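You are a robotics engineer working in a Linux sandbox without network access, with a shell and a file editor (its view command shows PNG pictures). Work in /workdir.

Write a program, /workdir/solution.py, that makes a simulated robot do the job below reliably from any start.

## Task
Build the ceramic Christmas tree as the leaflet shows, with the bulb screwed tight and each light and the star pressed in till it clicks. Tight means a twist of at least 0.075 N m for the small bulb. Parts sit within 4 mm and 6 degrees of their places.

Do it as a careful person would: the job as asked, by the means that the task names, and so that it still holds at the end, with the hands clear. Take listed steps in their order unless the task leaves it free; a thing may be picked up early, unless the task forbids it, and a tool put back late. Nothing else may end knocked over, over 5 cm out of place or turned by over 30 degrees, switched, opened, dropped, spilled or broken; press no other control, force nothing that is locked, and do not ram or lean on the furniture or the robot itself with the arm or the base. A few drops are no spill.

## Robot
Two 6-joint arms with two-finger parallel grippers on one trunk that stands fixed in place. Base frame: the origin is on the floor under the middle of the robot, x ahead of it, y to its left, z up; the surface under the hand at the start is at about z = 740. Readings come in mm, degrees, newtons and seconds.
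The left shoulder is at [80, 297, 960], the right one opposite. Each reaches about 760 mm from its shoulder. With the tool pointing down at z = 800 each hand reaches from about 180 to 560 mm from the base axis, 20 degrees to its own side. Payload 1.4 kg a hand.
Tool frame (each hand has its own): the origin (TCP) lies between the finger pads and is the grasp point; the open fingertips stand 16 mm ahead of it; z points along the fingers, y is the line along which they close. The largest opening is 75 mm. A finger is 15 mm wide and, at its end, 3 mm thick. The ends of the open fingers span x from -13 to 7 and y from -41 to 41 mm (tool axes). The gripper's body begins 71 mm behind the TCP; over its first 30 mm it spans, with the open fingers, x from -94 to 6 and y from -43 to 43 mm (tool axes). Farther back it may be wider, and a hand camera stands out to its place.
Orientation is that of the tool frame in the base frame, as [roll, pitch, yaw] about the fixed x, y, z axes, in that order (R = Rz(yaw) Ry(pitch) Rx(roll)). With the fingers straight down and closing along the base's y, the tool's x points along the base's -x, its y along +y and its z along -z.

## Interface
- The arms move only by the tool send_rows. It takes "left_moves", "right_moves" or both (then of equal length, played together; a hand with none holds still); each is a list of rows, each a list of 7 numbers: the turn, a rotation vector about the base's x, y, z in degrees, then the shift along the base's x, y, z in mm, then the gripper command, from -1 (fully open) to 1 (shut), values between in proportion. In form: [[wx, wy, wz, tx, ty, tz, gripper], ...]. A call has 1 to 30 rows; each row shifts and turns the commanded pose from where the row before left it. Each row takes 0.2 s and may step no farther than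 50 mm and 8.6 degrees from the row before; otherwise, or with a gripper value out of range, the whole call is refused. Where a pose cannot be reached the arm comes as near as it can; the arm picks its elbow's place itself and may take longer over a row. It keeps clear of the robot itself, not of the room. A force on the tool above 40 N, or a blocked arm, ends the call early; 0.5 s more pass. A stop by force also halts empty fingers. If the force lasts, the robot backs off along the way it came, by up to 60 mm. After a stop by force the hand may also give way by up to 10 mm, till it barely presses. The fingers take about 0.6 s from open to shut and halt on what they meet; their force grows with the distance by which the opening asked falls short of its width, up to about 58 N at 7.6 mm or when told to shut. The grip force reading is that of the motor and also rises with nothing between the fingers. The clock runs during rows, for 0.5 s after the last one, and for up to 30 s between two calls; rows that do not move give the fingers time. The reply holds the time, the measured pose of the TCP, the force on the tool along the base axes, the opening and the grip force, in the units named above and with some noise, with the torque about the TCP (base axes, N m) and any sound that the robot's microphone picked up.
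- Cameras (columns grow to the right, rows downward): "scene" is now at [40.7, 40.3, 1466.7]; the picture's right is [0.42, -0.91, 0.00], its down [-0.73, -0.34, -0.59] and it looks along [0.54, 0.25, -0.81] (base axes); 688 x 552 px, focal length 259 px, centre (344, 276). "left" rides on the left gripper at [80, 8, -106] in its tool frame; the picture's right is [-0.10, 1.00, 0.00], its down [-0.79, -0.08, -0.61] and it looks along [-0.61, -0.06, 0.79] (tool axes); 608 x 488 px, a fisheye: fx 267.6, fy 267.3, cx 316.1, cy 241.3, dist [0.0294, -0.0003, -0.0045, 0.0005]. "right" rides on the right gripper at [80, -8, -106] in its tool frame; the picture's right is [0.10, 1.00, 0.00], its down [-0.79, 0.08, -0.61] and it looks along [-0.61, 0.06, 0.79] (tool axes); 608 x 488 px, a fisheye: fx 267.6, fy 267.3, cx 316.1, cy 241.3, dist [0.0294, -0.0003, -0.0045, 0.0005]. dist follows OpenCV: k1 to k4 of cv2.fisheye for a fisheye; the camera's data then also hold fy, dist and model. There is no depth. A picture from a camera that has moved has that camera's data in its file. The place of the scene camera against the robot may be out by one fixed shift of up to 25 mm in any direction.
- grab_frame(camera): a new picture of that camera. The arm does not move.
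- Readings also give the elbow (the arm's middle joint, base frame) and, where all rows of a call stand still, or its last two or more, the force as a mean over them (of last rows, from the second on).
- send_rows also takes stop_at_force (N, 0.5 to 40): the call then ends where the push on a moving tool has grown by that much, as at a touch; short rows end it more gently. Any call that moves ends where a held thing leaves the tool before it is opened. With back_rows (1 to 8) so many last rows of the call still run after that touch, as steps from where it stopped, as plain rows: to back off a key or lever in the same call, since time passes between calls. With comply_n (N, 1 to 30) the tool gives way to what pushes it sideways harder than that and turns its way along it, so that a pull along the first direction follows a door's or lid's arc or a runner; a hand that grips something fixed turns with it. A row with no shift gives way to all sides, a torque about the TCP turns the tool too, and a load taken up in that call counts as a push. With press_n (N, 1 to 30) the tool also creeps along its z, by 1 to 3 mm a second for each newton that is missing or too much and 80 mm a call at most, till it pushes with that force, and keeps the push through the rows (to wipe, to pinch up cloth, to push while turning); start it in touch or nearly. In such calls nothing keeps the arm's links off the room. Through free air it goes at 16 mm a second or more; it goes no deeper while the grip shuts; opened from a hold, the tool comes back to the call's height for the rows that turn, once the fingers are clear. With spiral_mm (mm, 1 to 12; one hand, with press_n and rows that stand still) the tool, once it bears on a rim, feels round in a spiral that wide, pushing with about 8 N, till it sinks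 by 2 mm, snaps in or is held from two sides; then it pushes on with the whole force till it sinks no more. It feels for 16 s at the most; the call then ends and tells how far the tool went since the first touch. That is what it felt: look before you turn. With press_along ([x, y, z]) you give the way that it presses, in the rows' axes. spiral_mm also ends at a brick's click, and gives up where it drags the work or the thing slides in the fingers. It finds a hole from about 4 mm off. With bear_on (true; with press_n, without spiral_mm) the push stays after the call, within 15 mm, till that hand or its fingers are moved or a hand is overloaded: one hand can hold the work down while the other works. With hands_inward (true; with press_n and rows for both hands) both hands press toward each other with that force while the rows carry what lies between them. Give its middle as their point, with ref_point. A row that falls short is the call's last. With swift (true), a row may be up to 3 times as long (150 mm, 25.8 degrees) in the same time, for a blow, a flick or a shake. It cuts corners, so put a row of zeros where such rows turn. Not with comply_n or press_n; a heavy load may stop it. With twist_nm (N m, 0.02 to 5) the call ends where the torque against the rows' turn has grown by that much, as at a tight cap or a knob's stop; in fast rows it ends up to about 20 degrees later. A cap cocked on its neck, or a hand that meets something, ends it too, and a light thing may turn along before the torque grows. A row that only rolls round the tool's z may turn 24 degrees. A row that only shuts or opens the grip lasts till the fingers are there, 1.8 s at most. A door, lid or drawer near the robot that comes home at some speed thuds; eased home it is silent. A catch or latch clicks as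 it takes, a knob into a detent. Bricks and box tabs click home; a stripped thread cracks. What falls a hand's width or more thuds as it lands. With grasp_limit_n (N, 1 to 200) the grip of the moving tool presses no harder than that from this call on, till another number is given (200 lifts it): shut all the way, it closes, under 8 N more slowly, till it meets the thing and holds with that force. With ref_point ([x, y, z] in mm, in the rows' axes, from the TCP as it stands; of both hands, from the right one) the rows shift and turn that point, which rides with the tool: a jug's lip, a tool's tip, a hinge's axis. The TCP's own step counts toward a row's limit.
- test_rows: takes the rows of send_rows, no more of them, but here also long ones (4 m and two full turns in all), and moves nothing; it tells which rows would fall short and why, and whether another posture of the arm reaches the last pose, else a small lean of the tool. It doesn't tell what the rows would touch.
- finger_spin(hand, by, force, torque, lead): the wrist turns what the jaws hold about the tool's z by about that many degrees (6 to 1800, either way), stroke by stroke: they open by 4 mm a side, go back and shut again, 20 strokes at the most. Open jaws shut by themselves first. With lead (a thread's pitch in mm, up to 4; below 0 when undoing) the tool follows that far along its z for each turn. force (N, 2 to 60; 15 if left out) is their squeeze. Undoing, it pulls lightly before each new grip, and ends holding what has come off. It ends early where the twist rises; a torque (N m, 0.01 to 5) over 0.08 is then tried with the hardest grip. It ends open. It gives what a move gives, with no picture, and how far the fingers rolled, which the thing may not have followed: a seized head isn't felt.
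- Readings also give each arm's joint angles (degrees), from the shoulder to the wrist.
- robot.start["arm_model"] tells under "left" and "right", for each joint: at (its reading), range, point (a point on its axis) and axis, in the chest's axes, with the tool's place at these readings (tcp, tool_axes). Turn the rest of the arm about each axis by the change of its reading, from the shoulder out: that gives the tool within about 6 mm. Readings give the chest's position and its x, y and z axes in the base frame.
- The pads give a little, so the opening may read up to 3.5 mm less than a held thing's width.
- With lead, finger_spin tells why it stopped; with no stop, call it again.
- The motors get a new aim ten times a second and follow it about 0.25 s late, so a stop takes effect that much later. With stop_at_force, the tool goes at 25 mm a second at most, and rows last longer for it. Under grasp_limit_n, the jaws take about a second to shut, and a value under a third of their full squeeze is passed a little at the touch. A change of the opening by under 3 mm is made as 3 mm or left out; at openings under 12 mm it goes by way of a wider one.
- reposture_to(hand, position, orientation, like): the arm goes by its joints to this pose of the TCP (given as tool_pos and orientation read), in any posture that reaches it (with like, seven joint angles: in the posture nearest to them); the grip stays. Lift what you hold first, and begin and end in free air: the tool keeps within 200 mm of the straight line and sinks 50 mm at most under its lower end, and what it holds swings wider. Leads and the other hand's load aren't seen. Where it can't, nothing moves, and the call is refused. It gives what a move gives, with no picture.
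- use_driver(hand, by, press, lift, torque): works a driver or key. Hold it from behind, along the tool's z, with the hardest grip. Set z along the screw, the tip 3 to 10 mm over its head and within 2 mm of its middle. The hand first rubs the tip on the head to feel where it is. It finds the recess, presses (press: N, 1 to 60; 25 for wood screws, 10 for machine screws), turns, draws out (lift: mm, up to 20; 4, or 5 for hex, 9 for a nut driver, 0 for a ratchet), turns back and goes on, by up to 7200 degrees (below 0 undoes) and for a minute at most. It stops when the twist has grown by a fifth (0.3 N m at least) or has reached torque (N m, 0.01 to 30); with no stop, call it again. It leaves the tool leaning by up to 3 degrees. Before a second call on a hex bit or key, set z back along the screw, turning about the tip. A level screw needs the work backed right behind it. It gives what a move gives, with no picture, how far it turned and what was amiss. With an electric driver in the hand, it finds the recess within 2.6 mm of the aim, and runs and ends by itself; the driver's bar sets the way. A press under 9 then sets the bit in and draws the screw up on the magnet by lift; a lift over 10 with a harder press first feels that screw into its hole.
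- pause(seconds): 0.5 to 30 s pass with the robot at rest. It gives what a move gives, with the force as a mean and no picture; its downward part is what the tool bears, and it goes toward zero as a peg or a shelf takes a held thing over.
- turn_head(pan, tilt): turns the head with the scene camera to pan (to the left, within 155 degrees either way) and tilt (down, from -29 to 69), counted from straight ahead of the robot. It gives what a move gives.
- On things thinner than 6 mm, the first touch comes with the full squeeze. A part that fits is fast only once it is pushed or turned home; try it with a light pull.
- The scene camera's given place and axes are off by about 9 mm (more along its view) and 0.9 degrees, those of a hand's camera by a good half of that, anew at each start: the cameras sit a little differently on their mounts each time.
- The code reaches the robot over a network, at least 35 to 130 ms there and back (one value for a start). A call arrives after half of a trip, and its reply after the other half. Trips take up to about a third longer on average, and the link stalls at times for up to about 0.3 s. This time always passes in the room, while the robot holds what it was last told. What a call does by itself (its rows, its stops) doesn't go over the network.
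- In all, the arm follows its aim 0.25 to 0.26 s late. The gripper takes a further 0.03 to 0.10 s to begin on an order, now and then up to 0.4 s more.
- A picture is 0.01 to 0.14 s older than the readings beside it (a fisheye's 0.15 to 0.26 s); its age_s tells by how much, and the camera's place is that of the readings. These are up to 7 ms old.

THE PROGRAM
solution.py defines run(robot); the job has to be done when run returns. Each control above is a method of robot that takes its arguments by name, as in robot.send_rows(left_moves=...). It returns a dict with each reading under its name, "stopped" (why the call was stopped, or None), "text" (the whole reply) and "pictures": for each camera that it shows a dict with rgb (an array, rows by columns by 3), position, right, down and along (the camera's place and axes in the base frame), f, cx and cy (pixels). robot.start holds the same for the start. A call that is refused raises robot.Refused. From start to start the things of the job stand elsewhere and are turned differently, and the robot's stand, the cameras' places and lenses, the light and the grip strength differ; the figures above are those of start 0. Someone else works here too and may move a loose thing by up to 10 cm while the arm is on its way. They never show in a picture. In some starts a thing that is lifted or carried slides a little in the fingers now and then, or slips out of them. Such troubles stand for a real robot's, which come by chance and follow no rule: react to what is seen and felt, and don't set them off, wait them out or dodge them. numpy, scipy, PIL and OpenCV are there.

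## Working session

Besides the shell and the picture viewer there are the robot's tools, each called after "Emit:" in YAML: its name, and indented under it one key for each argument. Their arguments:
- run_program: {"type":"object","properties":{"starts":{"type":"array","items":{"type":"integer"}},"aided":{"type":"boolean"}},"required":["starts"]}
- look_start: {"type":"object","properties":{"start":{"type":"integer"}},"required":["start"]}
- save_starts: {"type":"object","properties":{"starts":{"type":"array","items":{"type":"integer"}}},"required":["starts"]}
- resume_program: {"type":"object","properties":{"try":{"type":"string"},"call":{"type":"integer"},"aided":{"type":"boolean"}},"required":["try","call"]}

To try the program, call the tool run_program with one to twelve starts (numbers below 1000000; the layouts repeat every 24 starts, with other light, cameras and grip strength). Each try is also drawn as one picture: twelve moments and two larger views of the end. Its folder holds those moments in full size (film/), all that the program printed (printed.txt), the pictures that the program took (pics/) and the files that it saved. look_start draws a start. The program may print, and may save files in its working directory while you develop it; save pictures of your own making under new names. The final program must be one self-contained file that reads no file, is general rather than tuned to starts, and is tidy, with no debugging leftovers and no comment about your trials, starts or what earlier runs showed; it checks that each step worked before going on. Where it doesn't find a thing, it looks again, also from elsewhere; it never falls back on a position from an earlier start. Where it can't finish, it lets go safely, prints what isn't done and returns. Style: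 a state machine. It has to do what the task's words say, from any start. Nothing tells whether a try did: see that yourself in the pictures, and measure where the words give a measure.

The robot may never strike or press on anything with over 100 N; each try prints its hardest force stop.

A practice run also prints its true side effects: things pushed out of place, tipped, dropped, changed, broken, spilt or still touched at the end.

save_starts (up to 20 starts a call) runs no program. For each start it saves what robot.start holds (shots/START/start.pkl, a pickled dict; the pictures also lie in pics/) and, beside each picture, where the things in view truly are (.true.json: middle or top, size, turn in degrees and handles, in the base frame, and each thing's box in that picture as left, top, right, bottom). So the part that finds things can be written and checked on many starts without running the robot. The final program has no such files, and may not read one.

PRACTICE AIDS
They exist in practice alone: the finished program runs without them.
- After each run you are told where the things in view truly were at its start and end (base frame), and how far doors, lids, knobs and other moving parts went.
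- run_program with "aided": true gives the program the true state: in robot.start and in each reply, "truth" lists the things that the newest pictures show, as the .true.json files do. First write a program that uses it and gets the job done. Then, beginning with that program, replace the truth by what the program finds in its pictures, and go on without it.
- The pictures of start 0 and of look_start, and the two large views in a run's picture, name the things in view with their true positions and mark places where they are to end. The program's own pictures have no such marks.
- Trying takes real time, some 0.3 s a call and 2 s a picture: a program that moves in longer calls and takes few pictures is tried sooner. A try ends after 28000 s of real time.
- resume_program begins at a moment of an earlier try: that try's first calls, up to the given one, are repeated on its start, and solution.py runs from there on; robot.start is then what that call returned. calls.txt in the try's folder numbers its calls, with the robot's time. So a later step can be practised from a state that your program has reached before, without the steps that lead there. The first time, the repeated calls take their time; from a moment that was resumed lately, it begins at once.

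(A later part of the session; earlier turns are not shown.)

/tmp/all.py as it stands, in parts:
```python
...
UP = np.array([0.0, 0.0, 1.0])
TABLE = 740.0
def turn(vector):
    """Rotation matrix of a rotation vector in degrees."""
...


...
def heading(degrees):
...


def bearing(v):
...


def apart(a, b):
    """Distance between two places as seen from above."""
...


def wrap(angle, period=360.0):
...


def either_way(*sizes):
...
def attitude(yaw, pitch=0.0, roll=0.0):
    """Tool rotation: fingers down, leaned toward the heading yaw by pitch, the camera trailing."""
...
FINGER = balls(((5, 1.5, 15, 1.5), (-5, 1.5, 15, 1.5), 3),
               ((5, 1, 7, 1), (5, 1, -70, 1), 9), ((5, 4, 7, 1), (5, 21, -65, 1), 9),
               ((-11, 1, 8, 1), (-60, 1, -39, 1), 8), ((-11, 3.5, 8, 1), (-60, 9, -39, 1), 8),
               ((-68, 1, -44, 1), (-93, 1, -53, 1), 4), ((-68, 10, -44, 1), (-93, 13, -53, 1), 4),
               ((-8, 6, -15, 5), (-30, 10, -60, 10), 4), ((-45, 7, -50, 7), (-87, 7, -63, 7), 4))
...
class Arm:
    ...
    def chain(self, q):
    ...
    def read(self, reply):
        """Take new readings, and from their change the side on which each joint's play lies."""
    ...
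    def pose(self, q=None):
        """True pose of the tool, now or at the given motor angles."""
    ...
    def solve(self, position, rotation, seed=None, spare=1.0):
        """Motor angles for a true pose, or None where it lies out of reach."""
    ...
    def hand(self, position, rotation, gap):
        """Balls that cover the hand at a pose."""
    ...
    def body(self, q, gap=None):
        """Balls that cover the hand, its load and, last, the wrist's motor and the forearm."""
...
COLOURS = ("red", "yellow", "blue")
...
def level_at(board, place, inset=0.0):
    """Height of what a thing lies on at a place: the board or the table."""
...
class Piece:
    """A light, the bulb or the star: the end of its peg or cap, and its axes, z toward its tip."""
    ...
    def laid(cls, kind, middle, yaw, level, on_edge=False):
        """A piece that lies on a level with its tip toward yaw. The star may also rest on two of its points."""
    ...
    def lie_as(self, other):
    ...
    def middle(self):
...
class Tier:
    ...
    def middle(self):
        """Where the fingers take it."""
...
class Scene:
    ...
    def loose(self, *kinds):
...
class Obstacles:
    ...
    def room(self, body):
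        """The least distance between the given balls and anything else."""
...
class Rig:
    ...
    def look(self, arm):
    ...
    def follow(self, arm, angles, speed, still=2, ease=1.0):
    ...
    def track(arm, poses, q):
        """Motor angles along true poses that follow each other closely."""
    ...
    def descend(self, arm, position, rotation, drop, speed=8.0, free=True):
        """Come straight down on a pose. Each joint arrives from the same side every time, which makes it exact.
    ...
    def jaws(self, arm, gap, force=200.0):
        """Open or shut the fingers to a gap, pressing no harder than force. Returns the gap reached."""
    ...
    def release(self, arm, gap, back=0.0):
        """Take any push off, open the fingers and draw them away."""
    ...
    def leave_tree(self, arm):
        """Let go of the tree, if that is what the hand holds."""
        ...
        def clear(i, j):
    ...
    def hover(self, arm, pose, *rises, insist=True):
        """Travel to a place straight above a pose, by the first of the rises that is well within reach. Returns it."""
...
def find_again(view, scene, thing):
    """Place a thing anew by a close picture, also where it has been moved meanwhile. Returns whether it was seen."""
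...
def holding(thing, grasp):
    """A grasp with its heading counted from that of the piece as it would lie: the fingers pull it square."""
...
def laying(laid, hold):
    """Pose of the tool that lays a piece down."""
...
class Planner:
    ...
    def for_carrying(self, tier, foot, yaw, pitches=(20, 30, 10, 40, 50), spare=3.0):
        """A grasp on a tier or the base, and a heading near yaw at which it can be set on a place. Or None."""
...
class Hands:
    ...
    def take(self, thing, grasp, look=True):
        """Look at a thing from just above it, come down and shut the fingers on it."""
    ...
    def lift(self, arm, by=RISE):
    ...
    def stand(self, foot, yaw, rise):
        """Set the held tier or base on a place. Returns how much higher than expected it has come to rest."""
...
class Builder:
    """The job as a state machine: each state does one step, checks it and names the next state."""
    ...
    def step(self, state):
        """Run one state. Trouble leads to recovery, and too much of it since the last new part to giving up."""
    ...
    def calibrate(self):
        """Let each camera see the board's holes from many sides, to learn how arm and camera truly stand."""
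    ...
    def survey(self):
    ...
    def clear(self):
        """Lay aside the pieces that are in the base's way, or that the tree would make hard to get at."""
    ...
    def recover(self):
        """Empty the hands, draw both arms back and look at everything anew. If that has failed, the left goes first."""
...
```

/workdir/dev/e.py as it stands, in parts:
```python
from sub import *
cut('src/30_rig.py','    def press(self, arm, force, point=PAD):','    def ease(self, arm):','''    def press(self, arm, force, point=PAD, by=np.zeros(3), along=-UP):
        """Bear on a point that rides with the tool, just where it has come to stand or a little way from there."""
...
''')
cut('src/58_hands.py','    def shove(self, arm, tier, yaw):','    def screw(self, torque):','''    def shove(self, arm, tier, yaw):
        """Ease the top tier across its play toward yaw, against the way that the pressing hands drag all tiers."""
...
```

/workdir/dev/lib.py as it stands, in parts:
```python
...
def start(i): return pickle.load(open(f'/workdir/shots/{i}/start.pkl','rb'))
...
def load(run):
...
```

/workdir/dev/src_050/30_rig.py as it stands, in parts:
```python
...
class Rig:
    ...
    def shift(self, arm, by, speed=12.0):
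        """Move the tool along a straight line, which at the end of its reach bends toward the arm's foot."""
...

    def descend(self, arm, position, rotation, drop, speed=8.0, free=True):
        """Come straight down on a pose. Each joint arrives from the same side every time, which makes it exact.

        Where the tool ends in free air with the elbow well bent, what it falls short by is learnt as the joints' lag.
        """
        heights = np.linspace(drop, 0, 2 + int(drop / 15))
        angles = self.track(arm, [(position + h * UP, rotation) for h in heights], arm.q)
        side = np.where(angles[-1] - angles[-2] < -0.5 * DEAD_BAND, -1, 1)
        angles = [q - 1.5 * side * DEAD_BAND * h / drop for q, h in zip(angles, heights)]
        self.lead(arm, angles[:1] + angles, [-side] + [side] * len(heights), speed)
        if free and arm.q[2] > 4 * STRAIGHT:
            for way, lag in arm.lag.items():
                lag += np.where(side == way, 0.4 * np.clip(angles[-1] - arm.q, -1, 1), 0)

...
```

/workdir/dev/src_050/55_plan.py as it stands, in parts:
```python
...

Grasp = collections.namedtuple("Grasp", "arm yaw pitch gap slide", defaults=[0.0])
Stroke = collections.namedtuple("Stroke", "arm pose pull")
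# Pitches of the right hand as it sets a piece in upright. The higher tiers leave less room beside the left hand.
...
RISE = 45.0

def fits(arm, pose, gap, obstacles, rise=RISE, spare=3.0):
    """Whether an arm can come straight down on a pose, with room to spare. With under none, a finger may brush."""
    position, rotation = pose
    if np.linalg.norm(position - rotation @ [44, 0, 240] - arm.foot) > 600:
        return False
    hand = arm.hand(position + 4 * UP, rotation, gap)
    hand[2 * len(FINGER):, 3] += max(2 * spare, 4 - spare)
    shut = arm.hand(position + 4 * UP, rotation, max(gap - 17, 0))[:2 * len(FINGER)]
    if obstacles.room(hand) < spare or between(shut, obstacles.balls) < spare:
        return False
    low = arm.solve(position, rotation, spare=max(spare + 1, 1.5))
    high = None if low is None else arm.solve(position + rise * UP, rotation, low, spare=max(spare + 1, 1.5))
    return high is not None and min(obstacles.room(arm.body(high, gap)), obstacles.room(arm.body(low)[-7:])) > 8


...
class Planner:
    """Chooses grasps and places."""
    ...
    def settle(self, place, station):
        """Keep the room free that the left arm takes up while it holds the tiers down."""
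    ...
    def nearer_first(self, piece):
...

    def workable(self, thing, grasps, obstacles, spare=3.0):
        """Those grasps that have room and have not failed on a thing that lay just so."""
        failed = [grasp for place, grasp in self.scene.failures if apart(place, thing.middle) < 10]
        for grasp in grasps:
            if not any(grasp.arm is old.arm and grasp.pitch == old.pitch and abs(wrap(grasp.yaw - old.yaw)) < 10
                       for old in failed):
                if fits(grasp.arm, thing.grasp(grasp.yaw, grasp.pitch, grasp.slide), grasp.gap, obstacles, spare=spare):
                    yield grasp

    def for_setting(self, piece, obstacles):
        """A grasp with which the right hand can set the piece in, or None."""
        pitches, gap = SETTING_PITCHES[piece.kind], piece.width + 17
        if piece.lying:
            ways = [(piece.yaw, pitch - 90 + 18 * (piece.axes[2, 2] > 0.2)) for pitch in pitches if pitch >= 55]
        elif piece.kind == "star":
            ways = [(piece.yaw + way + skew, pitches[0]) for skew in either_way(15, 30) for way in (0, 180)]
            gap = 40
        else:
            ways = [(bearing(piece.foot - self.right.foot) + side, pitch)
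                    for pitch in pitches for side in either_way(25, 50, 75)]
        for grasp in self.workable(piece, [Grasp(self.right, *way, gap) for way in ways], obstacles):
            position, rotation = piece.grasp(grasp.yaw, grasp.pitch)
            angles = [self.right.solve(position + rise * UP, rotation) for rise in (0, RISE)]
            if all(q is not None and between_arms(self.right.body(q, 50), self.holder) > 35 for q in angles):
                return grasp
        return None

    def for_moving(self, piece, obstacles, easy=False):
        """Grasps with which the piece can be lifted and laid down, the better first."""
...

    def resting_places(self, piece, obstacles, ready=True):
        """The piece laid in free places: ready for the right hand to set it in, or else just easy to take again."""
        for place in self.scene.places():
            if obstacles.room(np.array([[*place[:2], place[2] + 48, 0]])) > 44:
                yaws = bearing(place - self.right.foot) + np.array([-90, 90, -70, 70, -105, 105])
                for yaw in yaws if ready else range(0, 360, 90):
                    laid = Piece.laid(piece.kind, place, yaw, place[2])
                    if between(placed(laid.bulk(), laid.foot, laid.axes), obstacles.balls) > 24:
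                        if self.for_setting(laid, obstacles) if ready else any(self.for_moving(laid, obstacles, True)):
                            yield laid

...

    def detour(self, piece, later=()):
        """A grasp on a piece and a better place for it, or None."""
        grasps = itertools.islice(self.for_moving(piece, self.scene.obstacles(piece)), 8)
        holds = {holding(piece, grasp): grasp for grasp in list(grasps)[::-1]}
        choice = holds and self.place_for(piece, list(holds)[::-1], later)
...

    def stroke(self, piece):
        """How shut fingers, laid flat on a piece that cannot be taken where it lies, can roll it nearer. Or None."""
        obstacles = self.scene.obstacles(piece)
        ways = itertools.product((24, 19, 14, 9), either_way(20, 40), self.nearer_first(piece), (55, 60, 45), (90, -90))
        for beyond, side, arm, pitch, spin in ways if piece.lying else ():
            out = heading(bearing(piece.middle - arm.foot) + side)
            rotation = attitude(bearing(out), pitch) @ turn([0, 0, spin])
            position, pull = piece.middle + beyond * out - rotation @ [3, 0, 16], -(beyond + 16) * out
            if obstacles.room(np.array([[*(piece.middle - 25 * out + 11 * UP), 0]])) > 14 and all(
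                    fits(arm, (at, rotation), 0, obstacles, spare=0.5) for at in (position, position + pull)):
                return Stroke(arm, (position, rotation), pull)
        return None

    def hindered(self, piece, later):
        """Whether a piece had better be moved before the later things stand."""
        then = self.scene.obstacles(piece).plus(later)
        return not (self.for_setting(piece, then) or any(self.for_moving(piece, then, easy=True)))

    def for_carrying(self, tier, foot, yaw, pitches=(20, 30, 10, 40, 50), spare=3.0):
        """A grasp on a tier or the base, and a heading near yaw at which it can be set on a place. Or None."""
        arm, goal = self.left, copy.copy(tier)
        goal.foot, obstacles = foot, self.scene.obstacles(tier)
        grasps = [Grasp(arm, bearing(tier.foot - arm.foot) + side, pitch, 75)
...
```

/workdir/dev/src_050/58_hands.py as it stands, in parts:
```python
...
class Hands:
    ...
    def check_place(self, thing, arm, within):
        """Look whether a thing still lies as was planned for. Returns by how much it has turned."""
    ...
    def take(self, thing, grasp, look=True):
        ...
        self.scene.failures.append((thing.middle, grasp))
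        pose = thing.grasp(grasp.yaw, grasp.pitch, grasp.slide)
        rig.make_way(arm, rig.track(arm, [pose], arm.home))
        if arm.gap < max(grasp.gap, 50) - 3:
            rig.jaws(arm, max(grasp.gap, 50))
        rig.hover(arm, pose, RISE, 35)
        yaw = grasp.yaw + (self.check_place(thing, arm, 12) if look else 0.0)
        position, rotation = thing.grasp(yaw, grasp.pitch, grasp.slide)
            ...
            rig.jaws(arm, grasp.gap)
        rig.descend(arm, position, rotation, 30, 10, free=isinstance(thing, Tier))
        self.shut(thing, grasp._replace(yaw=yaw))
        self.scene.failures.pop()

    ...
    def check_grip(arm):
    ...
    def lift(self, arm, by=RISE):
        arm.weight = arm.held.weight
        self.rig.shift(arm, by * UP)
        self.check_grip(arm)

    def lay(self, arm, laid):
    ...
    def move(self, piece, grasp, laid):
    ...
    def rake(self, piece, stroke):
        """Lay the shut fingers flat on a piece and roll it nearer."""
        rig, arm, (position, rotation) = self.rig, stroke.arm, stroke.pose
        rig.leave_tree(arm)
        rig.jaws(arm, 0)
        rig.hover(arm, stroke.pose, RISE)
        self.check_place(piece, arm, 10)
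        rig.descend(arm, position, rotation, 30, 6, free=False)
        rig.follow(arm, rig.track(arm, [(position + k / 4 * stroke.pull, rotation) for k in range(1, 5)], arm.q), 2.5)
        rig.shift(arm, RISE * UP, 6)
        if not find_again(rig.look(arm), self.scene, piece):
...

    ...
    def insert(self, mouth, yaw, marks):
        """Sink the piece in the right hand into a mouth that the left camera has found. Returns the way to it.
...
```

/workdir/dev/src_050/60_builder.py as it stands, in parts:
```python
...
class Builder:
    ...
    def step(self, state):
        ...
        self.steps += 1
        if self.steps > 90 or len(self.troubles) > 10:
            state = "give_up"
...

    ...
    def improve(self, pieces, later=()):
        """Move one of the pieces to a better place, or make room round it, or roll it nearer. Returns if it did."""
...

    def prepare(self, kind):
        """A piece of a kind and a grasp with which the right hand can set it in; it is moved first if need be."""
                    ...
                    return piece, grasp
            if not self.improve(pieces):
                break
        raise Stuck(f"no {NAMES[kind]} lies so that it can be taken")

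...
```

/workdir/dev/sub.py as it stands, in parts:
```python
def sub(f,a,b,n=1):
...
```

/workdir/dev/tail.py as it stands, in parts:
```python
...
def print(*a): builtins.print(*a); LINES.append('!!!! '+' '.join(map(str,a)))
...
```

```bash
cd /workdir/dev; python3 - <<'E'
from sub import *
sub('src/55_plan.py','''Stroke = collections.namedtuple("Stroke", "arm pose pull")''','''Stroke = collections.namedtuple("Stroke", "arm yaw pitch pose pull over")''')
cut_a='''    def workable(self, thing, grasps, obstacles, spare=3.0):'''
s=open('src/55_plan.py').read()
a=s.index(cut_a); b=s.index('    def for_setting')
s=s[:a]+'''    def failed(self, thing, way):
        """Whether a grasp or stroke much like this has failed on a thing that lay just so."""
        return any(way.arm is old.arm and way.pitch == old.pitch and abs(wrap(way.yaw - old.yaw)) < 10
                   and apart(place, thing.middle) < 10 for place, old in self.scene.failures)

    def workable(self, thing, grasps, obstacles, spare=3.0):
        """Those grasps that have room and have not failed before."""
        for grasp in grasps:
            if not self.failed(thing, grasp):
                if fits(grasp.arm, thing.grasp(grasp.yaw, grasp.pitch, grasp.slide), grasp.gap, obstacles, spare=spare):
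                    yield grasp

'''+s[b:]
a=s.index('    def stroke(self, piece):'); b=s.index('    def hindered')
s=s[:a]+'''    def stroke(self, piece):
        """How shut fingers, laid flat on a piece that cannot be taken where it lies, can roll it nearer. Or None.

        They come down short of the piece and slide in over it, so they also reach under the rim of a tier.
        """
        obstacles, over = self.scene.obstacles(piece), (piece.radius + 6) * UP
        ways = itertools.product((24, 19, 14, 9, 5), either_way(15, 30, 45, 60), self.nearer_first(piece),
                                 (55, 60, 45), (90, -90, 60, -60))
        for beyond, side, arm, pitch, spin in ways if piece.lying else ():
            out = heading(bearing(piece.middle - arm.foot) + side)
            rotation = attitude(bearing(out), pitch) @ turn([0, 0, spin])
            position, pull = piece.middle + beyond * out - rotation @ [3, 0, 16], -(beyond + 16) * out
            stroke = Stroke(arm, bearing(out), pitch, (position, rotation), pull, over)
            if self.failed(piece, stroke) or obstacles.room(np.array([[*(piece.middle - 25 * out + 11 * UP), 0]])) < 14:
                continue
            if all(obstacles.room(arm.hand(position + by, rotation, 0)) > 0.5 for by in (4 * UP, over, pull + 28 * UP)):
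                if fits(arm, (position + pull, rotation), 0, obstacles, spare=0.5):
                    if arm.solve(position, rotation, spare=1.5) is not None:
                        return stroke
        return None

'''+s[b:]
open('src/55_plan.py','w').write(s)
sub('src/58_hands.py','''        rig.jaws(arm, 0)
        rig.hover(arm, stroke.pose, RISE)
        self.check_place(piece, arm, 10)
        rig.descend(arm, position, rotation, 30, 6, free=False)
''','''        self.scene.failures.append((piece.middle, stroke))
        rig.jaws(arm, 0)
        rig.hover(arm, (position + stroke.pull, rotation), RISE)
        planned = piece.middle
        self.check_place(piece, arm, 10)
        position = position + piece.middle - planned
        rig.descend(arm, position + stroke.pull + stroke.over, rotation, 20)
        rig.descend(arm, position, rotation, stroke.over[2], 6, free=False)
''')
E
cat > /tmp/d244.py <<'E'
import sys; sys.path.insert(0,'/workdir/dev')
from lib import *
import time
sc,L,R=pickle.load(open('/tmp/s244.pkl','rb')); p=sc.loose('blue')[0]; P=Planner(sc,L,R); P.settle(sc.base.foot,bearing(R.foot-sc.base.foot))
t0=time.time()
for k in range(4):
    s=P.stroke(p); print(s and (s.arm.name,round(s.yaw),s.pitch,s.pull.round()),time.time()-t0)
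    if s: sc.failures.append((p.middle,s))
sc.failures.clear()
for th in range(0,360,30):
  row=[]
  for r in (81,88,95,102):
    p.lie_as(Piece.laid('blue',sc.base.foot+r*heading(th),th+90,TABLE))
    if level_at(sc.board,p.middle,-8)>TABLE: row.append('board'); continue
    g=next(P.for_moving(p,sc.obstacles(p)),None); s=None if g else P.stroke(p)
    row.append('grasp' if g else s and (s.arm.name[0],round(s.yaw),s.pitch,round(np.linalg.norm(s.pull)-16)))
  print(th,row,round(time.time()-t0),flush=True)
S=pickle.load(open('/workdir/dev/scenes.pkl','rb'))
print([(n,S[n][0].base.foot[:2].round().tolist(),round(apart(S[n][0].base.foot,L.foot))) for n in range(24)])
E
timeout 100 python3 /tmp/d244.py
```

```text
None 0.3914768695831299
None 0.7837541103363037
None 1.1713156700134277
None 1.6224045753479004
0 [None, None, None, None] 6
30 [None, None, ('l', -62, 45, 9), ('l', -61, 55, 24)] 9
60 [None, ('l', -58, 55, 14), 'grasp', 'grasp'] 11
90 [('l', -57, 55, 5), ('l', -40, 60, 19), ('l', -9, 45, 24), 'grasp'] 13
120 [None, None, 'grasp', 'grasp'] 15
150 [None, None, None, 'grasp'] 19
180 [None, None, ('r', 80, 45, 9), ('r', 96, 60, 14)] 24
210 [('l', 40, 45, 5), ('r', 62, 45, 9), ('r', 92, 45, 24), ('r', 77, 45, 24)] 29
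240 [None, None, 'board', 'board'] 31
270 ['board', 'board', 'board', 'board'] 31
300 [None, 'board', 'board', 'board'] 32
330 [None, None, None, None] 36
[(0, [479.0, 236.0], 423), (1, [461.0, 257.0], 403), (2, [598.0, 212.0], 545), (3, [478.0, 141.0], 447), (4, [477.0, 354.0], 420), (5, [442.0, 200.0], 394), (6, [486.0, 247.0], 429), (7, [457.0, 158.0], 421), (8, [578.0, 134.0], 544), (9, [492.0, 100.0], 476), (10, [397.0, 198.0], 352), (11, [414.0, 131.0], 393), (12, [533.0, 205.0], 482), (13, [516.0, 291.0], 456), (14, [436.0, 224.0], 384), (15, [539.0, 151.0], 502), (16, [450.0, 208.0], 400), (17, [468.0, 292.0], 408), (18, [462.0, 141.0], 432), (19, [477.0, 95.0], 464), (20, [442.0, 197.0], 396), (21, [498.0, 85.0], 487), (22, [533.0, 328.0], 474), (23, [497.0, 116.0], 474)]
```

```bash
cd /workdir/dev; cp src_050/58_hands.py src/58_hands.py; python3 - <<'E'
from sub import *
sub('src/55_plan.py','"arm yaw pitch pose pull over")','"arm yaw pitch pose pull back")')
s=open('src/55_plan.py').read()
a=s.index('    def stroke(self, piece):'); b=s.index('    def hindered')
s=s[:a]+'''    def rolls(self, piece):
        """Strokes with which shut fingers, laid flat on a piece, roll it nearer."""
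        obstacles = self.scene.obstacles(piece)
        ways = itertools.product((24, 19, 14, 9), either_way(20, 40), self.nearer_first(piece), (55, 60, 45), (90, -90))
        for beyond, side, arm, pitch, spin in ways:
            out = heading(bearing(piece.middle - arm.foot) + side)
            rotation = attitude(bearing(out), pitch) @ turn([0, 0, spin])
            position, pull = piece.middle + beyond * out - rotation @ [3, 0, 16], -(beyond + 16) * out
            if obstacles.room(np.array([[*(piece.middle - 25 * out + 11 * UP), 0]])) > 14 and all(
                    fits(arm, (at, rotation), 0, obstacles, spare=0.5) for at in (position, position + pull)):
                yield Stroke(arm, bearing(out), pitch, (position, rotation), pull, 0 * out)

    def sweeps(self, piece):
        """Strokes with which shut fingers slide in beside a piece at the tree's foot and push it out along the table."""
        others, everything = self.scene.obstacles(piece), self.scene.obstacles()
        outward = bearing(piece.middle - self.scene.base.foot)
        for along in [heading(outward + side) for side in either_way(40, 60, 75, 90)]:
            if others.room(np.array([[*(piece.middle + s * along + 11 * UP), 0] for s in (30, 45, 60)])) < 10:
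                continue
            behind = 11 + piece.radius + (piece.length / 2 - piece.radius) * abs(along @ piece.axes[:, 2])
            for side, arm, pitch, spin in itertools.product(either_way(20, 40, 60, 80), self.nearer_first(piece),
                                                            (45, 55, 35), (90, -90, 60, -60)):
                out = heading(bearing(piece.middle - arm.foot) + side)
                rotation = attitude(bearing(out), pitch) @ turn([0, 0, spin])
                position = piece.middle - behind * along + 4 * out - 1.5 * UP - rotation @ [0, 0, 16]
                pull, back = (behind + 35) * along, -25 * out
                way = [(everything, 0), (everything, back), (others, pull / 3), (others, pull / 1.5), (others, pull)]
                if all(things.room(arm.hand(position + by + 3 * UP, rotation, 0)) > 0.5 for things, by in way) and all(
                        fits(arm, (position + by + back, rotation), 0, others, spare=0.5) for by in (0, pull)) and all(
                        arm.solve(position + by, rotation) is not None for by in (0, pull)):
                    yield Stroke(arm, bearing(out), pitch, (position, rotation), pull, back)

    def stroke(self, piece):
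        """How a piece that cannot be taken where it lies can be brought out with shut fingers. Or None."""
        strokes = itertools.chain(self.rolls(piece), self.sweeps(piece)) if piece.lying else ()
        return next((stroke for stroke in strokes if not self.failed(piece, stroke)), None)

'''+s[b:]
open('src/55_plan.py','w').write(s)
sub('src/58_hands.py','''        """Lay the shut fingers flat on a piece and roll it nearer."""
        rig, arm, (position, rotation) = self.rig, stroke.arm, stroke.pose
        rig.leave_tree(arm)
        rig.jaws(arm, 0)
        rig.hover(arm, stroke.pose, RISE)
        self.check_place(piece, arm, 10)
        rig.descend(arm, position, rotation, 30, 6, free=False)
        rig.follow(arm, rig.track(arm, [(position + k / 4 * stroke.pull, rotation) for k in range(1, 5)], arm.q), 2.5)
''','''        """Roll or push a piece along with shut fingers."""
        rig, arm, (position, rotation) = self.rig, stroke.arm, stroke.pose
        rig.leave_tree(arm)
        self.scene.failures.append((piece.middle, stroke))
        rig.jaws(arm, 0)
        rig.hover(arm, (position + stroke.back, rotation), RISE)
        self.check_place(piece, arm, 10)
        rig.descend(arm, position + stroke.back, rotation, 30, 6, free=False)
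        way = [k / 4 * stroke.pull for k in range(5)] + [stroke.pull + stroke.back]
        way = way if stroke.back.any() else way[1:-1]
        rig.follow(arm, rig.track(arm, [(position + by, rotation) for by in way], arm.q), 2.5)
''')
E
cat > /tmp/d244.py <<'E'
import sys; sys.path.insert(0,'/workdir/dev')
from lib import *
import time
sc,L,R=pickle.load(open('/tmp/s244.pkl','rb')); p=sc.loose('blue')[0]; P=Planner(sc,L,R); P.settle(sc.base.foot,bearing(R.foot-sc.base.foot))
t0=time.time()
s=P.stroke(p); print(s and (s.arm.name,round(s.yaw),s.pitch,s.pull.round()),time.time()-t0)
for th in range(int(sys.argv[1]),360,60):
  row=[]
  for r,d in ((82,90),(90,90),(100,90),(98,0),(120,90)):
    p.lie_as(Piece.laid('blue',sc.base.foot+r*heading(th),th+d,TABLE))
    if level_at(sc.board,p.middle,-8)>TABLE: row.append('board'); continue
    g=next(P.for_moving(p,sc.obstacles(p)),None); s=None if g else P.stroke(p)
    row.append('grasp' if g else s and (s.arm.name[0],round(s.yaw),s.pitch,'S%d'%wrap(bearing(s.pull)-th) if s.back.any() else 'roll'))
  print(th,row,round(time.time()-t0),flush=True)
E
(timeout 90 python3 /tmp/d244.py 0 > /tmp/o1 &  timeout 90 python3 /tmp/d244.py 30 > /tmp/o2; wait); cat /tmp/o1 /tmp/o2
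```

```text
None 0.4356074333190918
0 [None, None, None, None, 'grasp'] 7
60 [('l', -78, 45, 'S-74'), ('l', -57, 45, 'S-59'), 'grasp', ('l', -76, 45, 'S-39'), 'grasp'] 10
120 [('l', -78, 55, 'S75'), ('l', -77, 45, 'S60'), 'grasp', ('l', -55, 55, 'S-40'), 'grasp'] 14
180 [None, None, None, None, 'grasp'] 21
240 [None, 'board', 'board', 'board', 'board'] 22
300 [None, 'board', 'board', 'board', 'board'] 23
None 0.430696964263916
30 [None, ('l', -82, 45, 'S-90'), ('l', -81, 45, 'S-75'), ('l', -82, 45, 'S-90'), 'grasp'] 6
90 [('l', -76, 45, 'S75'), ('l', -75, 45, 'S60'), 'grasp', 'grasp', 'grasp'] 8
150 [None, None, None, 'grasp', 'grasp'] 14
210 [None, None, None, 'grasp', 'grasp'] 18
270 ['board', 'board', 'board', 'board', 'board'] 18
330 [None, None, None, 'grasp', 'grasp'] 22
```

```bash
cd /workdir/dev; cat > /tmp/e244.py <<'E'
import sys; sys.path.insert(0,'/workdir/dev')
from lib import *
import time
sc,L,R=pickle.load(open('/tmp/s244.pkl','rb')); p=sc.loose('blue')[0]; P=Planner(sc,L,R); P.settle(sc.base.foot,bearing(R.foot-sc.base.foot))
def best(p):
    ob=sc.obstacles(p); out=[]
    for skew,pitch,slide,way in itertools.product((0,15,-15,30,-30,45,-45,60,-60,75,-75,90),(-35,-25,10,25,35,45,52),(0,-7,7,-14),(0,180)):
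        gap=13 if slide==-14 and abs(skew)<50 else 38 if abs(skew)>50 else p.width+10+0.2*abs(skew)
        if abs(skew)>50 and slide: continue
        pos,rot=p.grasp(p.yaw+way+skew,pitch,slide)
        r=min(ob.room(L.hand(pos+h*UP,rot,gap)[:2*len(FINGER)]) for h in (4,20,35))
        if r>-12: out.append((round(float(r),1),skew,pitch,slide,way,gap,pos,rot))
    for r,skew,pitch,slide,way,gap,pos,rot in sorted(out,key=lambda o:-o[0]):
        for arm in (L,R):
            if ob.room(arm.hand(pos+4*UP,rot,gap)[2*len(FINGER):])>2:
                q=arm.solve(pos,rot,spare=1.5)
                if q is not None and ob.room(arm.body(q)[-7:])>8: return (r,arm.name[0],skew,pitch,slide)
print(best(p))
for th in range(int(sys.argv[1]),360,60):
  row=[]
  for r,d in ((82,90),(90,90),(100,90),(98,0)):
    p.lie_as(Piece.laid('blue',sc.base.foot+r*heading(th),th+d,TABLE))
    row.append('board' if level_at(sc.board,p.middle,-8)>TABLE else best(p))
  print(th,row,flush=True)
E
(timeout 90 python3 /tmp/e244.py 0 > /tmp/o1 &  timeout 90 python3 /tmp/e244.py 30 > /tmp/o2; wait); cat /tmp/o1 /tmp/o2
```

```text
(-3.8, 'l', -75, 52, 0)
0 [(-10.1, 'l', -30, -35, -14), (-5.8, 'l', -15, -35, -14), (2.6, 'l', 15, -25, -14), (-6.0, 'l', 60, -25, 0)]
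60 [(-3.4, 'l', 90, -35, 0), (4.0, 'l', 90, -35, 0), (4.0, 'l', 75, -25, 0), (4.0, 'l', 0, -35, 7)]
120 [(-3.4, 'l', 90, -35, 0), (4.0, 'l', 90, -35, 0), (4.0, 'l', 30, -25, -14), (4.0, 'l', 0, -35, 7)]
180 [(-9.2, 'l', 30, -25, -14), (-1.8, 'l', 30, -35, -14), (4.0, 'l', 30, -25, -14), (0.1, 'r', 45, 45, 7)]
240 [(-5.8, 'l', 90, 52, 0), 'board', 'board', 'board']
300 [(-10.6, 'l', 15, -25, -14), 'board', 'board', 'board']
(-3.8, 'l', -75, 52, 0)
30 [(-9.6, 'l', -45, -25, -14), (-1.9, 'l', -45, -35, -14), (4.0, 'l', -30, -35, -14), (4.0, 'l', 45, -35, 7)]
90 [(-3.4, 'l', 90, -35, 0), (4.0, 'l', 90, -35, 0), (4.0, 'l', 30, -25, -14), (4.0, 'l', 0, -35, 0)]
150 [(-6.8, 'l', 90, 45, 0), (0.0, 'l', 90, 45, 0), (4.0, 'l', 30, -35, -14), (4.0, 'l', 0, 45, 0)]
210 [(-4.0, 'l', 90, -25, 0), (0.9, 'l', 90, 45, 0), (4.0, 'l', -45, -35, -14), (4.0, 'r', 0, 45, 0)]
270 ['board', 'board', 'board', 'board']
330 [None, (-6.9, 'r', 30, 45, -14), (3.0, 'r', 30, 45, -14), (-3.8, 'l', -45, -25, 0)]
```

```bash
cd /workdir/dev; cp src_050/58_hands.py src_050/55_plan.py src/; python3 - <<'E'
from sub import *
P='src/55_plan.py'; H='src/58_hands.py'; B='src/60_builder.py'; R='src/30_rig.py'
sub(P,'''Grasp = collections.namedtuple("Grasp", "arm yaw pitch gap slide", defaults=[0.0])''',
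'''# The hand comes to a grasp, and leaves, along a line that runs sideways by slant for each mm that it rises.
Grasp = collections.namedtuple("Grasp", "arm yaw pitch gap slide slant", defaults=[0.0, (0.0, 0.0, 0.0)])''')
sub(P,'''def fits(arm, pose, gap, obstacles, rise=RISE, spare=3.0):
    """Whether an arm can come straight down on a pose, with room to spare. With under none, a finger may brush."""''',
'''def fits(arm, pose, gap, obstacles, rise=RISE, spare=3.0, way=UP):
    """Whether an arm can come down on a pose, with room to spare. With under none, a finger may brush."""''')
sub(P,"arm.solve(position + rise * UP, rotation, low, spare=max(spare + 1, 1.5))","arm.solve(position + rise * way, rotation, low, spare=max(spare + 1, 1.5))")
sub(P,'''                if fits(grasp.arm, thing.grasp(grasp.yaw, grasp.pitch, grasp.slide), grasp.gap, obstacles, spare=spare):
''','''                pose = thing.grasp(grasp.yaw, grasp.pitch, grasp.slide)
                if fits(grasp.arm, pose, grasp.gap, obstacles, RISE, spare, UP + grasp.slant):
''')
sub(P,'''    def resting_places(''','''    def for_wedged(self, piece, obstacles):
        """Grasps of last resort on a light at the tree's foot: they come in slantwise, and may rub on the tree."""
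        outward = piece.middle - self.scene.base.foot
        if not (piece.lying and piece.kind in COLOURS and np.linalg.norm(outward) < 130):
            return
        slant = 0.7 * heading(bearing(outward))
        holds = [(skew, slide, gap + 0.2 * abs(skew)) for skew in either_way(15, 30, 45)
                 for slide, gap in [(along, piece.width + 10) for along in either_way(7)] + [(-14, 13)]]
        holds += [(skew, 0, piece.length - 2) for skew in (90, 75, -75)]
        grasps = [Grasp(arm, piece.yaw + way + skew, pitch, gap, slide, tuple(slant)) for skew, slide, gap in holds
                  for pitch in (25, -25, 45, -35, 52) for arm in self.nearer_first(piece) for way in (0, 180)]
        for spare in (2.0, -1.5, -4.5):
            for grasp in self.workable(piece, grasps, obstacles, spare):
                position, rotation = piece.grasp(grasp.yaw, grasp.pitch, grasp.slide)
                if all(obstacles.room(grasp.arm.hand(position + rise * (UP + slant), rotation, gap)) > room
                       for rise, gap, room in ((18, grasp.gap, spare), (RISE, 50, 3))):
                    yield grasp

    def resting_places(''')
sub(P,'''    def detour(self, piece, later=()):
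        """A grasp on a piece and a better place for it, or None."""
        grasps = itertools.islice(self.for_moving(piece, self.scene.obstacles(piece)), 8)
''','''    def detour(self, piece, later=(), wedged=False):
        """A grasp on a piece and a better place for it, or None."""
        choose = self.for_wedged if wedged else self.for_moving
        grasps = itertools.islice(choose(piece, self.scene.obstacles(piece)), 8)
''')
sub(R,'''    def descend(self, arm, position, rotation, drop, speed=8.0, free=True):''','''    def descend(self, arm, position, rotation, drop, speed=8.0, free=True, way=UP):''')
sub(R,'''[(position + h * UP, rotation) for h in heights], arm.q)''','''[(position + h * way, rotation) for h in heights], arm.q)''')
sub(H,'''        rig.hover(arm, pose, RISE, 35)
''','''        rig.hover(arm, (pose[0] + RISE * np.array(grasp.slant), pose[1]), RISE, 35)
''')
sub(H,'''        rig.descend(arm, position, rotation, 30, 10, free=isinstance(thing, Tier))
''','''        rig.descend(arm, position, rotation, 30, 10, isinstance(thing, Tier), UP + grasp.slant)
''')
sub(H,'''        self.rig.shift(arm, by * UP)
        self.check_grip(arm)
''','''        self.rig.shift(arm, by * (UP + arm.hold.slant))
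        self.check_grip(arm)
''')
sub(B,'''    def prepare(self, kind):''','''    def wrest(self, pieces):
        """Fetch one of the pieces out from under the tree. Returns if it did."""
        for piece in pieces:
            detour = self.planner.detour(piece, wedged=True)
            if detour:
                self.hands.move(piece, *detour)
                return True
        return False

    def prepare(self, kind):''')
sub(B,"            if not self.improve(pieces):\n                break\n        raise Stuck","            if not (self.improve(pieces) or self.wrest(pieces)):\n                break\n        raise Stuck")
sub(B,"self.steps > 90 or len(self.troubles) > 10","self.steps > 120 or len(self.troubles) > 16")
E
grep -n "\.hold\b" src/*.py | cut -c1-150
cat > /tmp/d244.py <<'E'
import sys; sys.path.insert(0,'/workdir/dev')
from lib import *
import time
sc,L,R=pickle.load(open('/tmp/s244.pkl','rb')); p=sc.loose('blue')[0]; P=Planner(sc,L,R); P.settle(sc.base.foot,bearing(R.foot-sc.base.foot))
t0=time.time()
def f(p):
    g=next(P.for_wedged(p,sc.obstacles(p)),None)
    return g and (g.arm.name[0],round(wrap(g.yaw-p.yaw,180)),g.pitch,g.slide,round(float(sc.obstacles(p).room(g.arm.hand(p.grasp(g.yaw,g.pitch,g.slide)[0]+4*UP,p.grasp(g.yaw,g.pitch,g.slide)[1],g.gap))),1))
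print(f(p),time.time()-t0); d=P.detour(p,wedged=True); print(d and (d[0][1:],d[1].middle),time.time()-t0)
for th in range(int(sys.argv[1]),360,60):
  row=[]
  for r,d in ((82,90),(90,90),(100,90),(98,0)):
    p.lie_as(Piece.laid('blue',sc.base.foot+r*heading(th),th+d,TABLE))
    row.append('board' if level_at(sc.board,p.middle,-8)>TABLE else f(p))
  print(th,row,round(time.time()-t0),flush=True)
E
(timeout 90 python3 /tmp/d244.py 0 > /tmp/o1 &  timeout 90 python3 /tmp/d244.py 30 > /tmp/o2; wait); cat /tmp/o1 /tmp/o2; cat build.sh
```

```text
src/20_arm.py:167:        self.held, self.hold, self.held_axes = thing, hold, rotation.T @ thing.axes
src/58_hands.py:124:        self.rig.shift(arm, by * (UP + arm.hold.slant))
src/58_hands.py:129:        piece, (position, rotation) = arm.held, laying(laid, arm.hold)
src/58_hands.py:136:        self.rig.release(arm, max(arm.hold.gap, 24))
src/60_builder.py:367:            hands.stand(arm.taken_from, arm.hold.yaw, RISE)
src/60_builder.py:371:            choice = self.planner.place_for(thing, [arm.hold])
('l', -75, 52, 0, -3.4) 0.742051362991333
((53.54782275977959, 52, 38.0, 0, (np.float64(-0.4161702745907272), np.float64(-0.5628519366112891), np.float64(0.0))), array([364.19, -16.78, 764.25])) 3.441770315170288
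0 [None, None, ('l', -15, -35, -14, 2.7), None] 6
60 [('l', -75, -35, 0, 2.2), ('l', -45, -35, 7, 3.3), ('l', -30, -35, 0, 4.0), ('l', 0, -25, 0, 4.0)] 7
120 [('l', -90, -35, 0, 4.0), ('l', 30, -35, -14, 2.7), ('l', 15, -35, -7, 2.3), ('l', 0, -25, 0, 4.0)] 7
180 [None, ('l', 15, -35, -14, -0.5), ('l', 15, -35, -7, 2.3), None] 9
240 [None, 'board', 'board', 'board'] 10
300 [None, 'board', 'board', 'board'] 10
('l', -75, 52, 0, -3.4) 1.0409212112426758
((53.54782275977959, 52, 38.0, 0, (np.float64(-0.4161702745907272), np.float64(-0.5628519366112891), np.float64(0.0))), array([364.19, -16.78, 764.25])) 3.953702449798584
30 [None, ('l', -45, -35, 0, -0.1), ('l', -30, -35, -7, 3.7), ('l', 45, -35, -7, 0.6)] 6
90 [('l', -90, -35, 0, 4.0), ('l', -90, -35, 0, 4.0), ('l', 30, -25, -7, 3.5), ('l', 0, -35, 0, 4.0)] 6
150 [('l', 45, -35, -7, -3.9), ('l', 45, -35, -7, 2.0), ('l', 30, -35, 0, 4.0), ('l', -30, 45, 7, 4.0)] 7
210 [('l', -45, -35, -14, -4.4), ('l', -45, -25, 0, -1.3), ('l', -45, -25, -14, 4.0), ('r', 30, 45, 7, 4.0)] 9
270 ['board', 'board', 'board', 'board'] 9
330 [None, None, None, None] 12
#!/bin/bash
# build.sh [experiment.py]
cd /workdir; cat dev/src/*.py "$@" > solution.py; python3 -m py_compile solution.py
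```

```bash
cd /workdir/dev; cat > x_wedge.py <<'E'


def run(robot):
    b = Builder(robot); b.calibrate(); sc, P, H = b.scene, b.planner, b.hands
    base = sc.base
    P.settle(base.foot, bearing(b.right.foot - base.foot))
    k = int(abs(base.foot[1]) * 7 + abs(robot.start["left_tool_pos"][0]) * 10)
    ths = [210, 150, 180, 120, 195, 165, 90, 225]; ths = ths[k % 8:] + ths[:k % 8]
    job = None
    for th in ths:
        at, site = base.foot + 112 * heading(th), base.foot + 27 * heading(th)
        if level_at(sc.board, at, -12) > TABLE or level_at(sc.board, site, -78) > TABLE: continue
        for p in sorted(sc.loose(*COLOURS), key=lambda p: apart(p.middle, at))[:5]:
            ob = sc.obstacles(p); laid = Piece.laid(p.kind, at, th + 90 + (k % 3 - 1) * 12, TABLE)
            if not p.lying or any(apart(o.middle, site) < 112 or apart(o.middle, at) < 45 for o in sc.pieces if o is not p): continue
            for g in itertools.islice(P.for_moving(p, ob, True), 10):
                if fits(g.arm, laying(laid, holding(p, g)), g.gap, ob):
                    job = p, g, laid, site, th; break
            if job: break
        if job: break
    if not job: raise SystemError("no test set-up")
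    p, g, laid, site, th = job; print("theta", th, "at", laid.middle)
    H.move(p, g, laid); sc.pieces.remove(p)
    carry = P.for_carrying(base, site, bearing(site - b.left.foot))
    H.take(base, carry[0]); H.lift(b.left, 25); H.stand(site, carry[1], 25); b.rig.release(b.left, 75)
    sc.pieces.append(p); b.station = bearing(b.right.foot - site); P.settle(site, b.station); state = "stack"
    for _ in range(6):
        if sc.tiers[0].stacked: break
        state = b.step(state)
        if state == "choose": state = "stack"
    for n in range(4):
        try:
            b.recover(); b.survey()
            near = [q for q in sc.loose(p.kind) if apart(q.middle, site) < 130]
            print("near", [(q.middle.round(), round(q.yaw), round(apart(q.middle, base.foot))) for q in near], base.foot, flush=True)
            if not near: continue
            print("ordinary", any(P.for_moving(near[0], sc.obstacles(near[0]))), bool(P.stroke(near[0])))
            d = P.detour(near[0], wedged=True); print("wedged", d and (d[0].arm.name, round(wrap(d[0].yaw - near[0].yaw)), d[0][2:5], d[1].middle))
            if b.wrest(near):
                print("WRESTED", find_again(b.rig.look(d[0].arm), sc, near[0]), near[0].middle); break
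        except Trouble as t:
            print("trouble", t); b.troubles.append("x")
    raise SystemError("end of the experiment")
E
./build.sh dev/x_wedge.py
```

```text
(no output)
```

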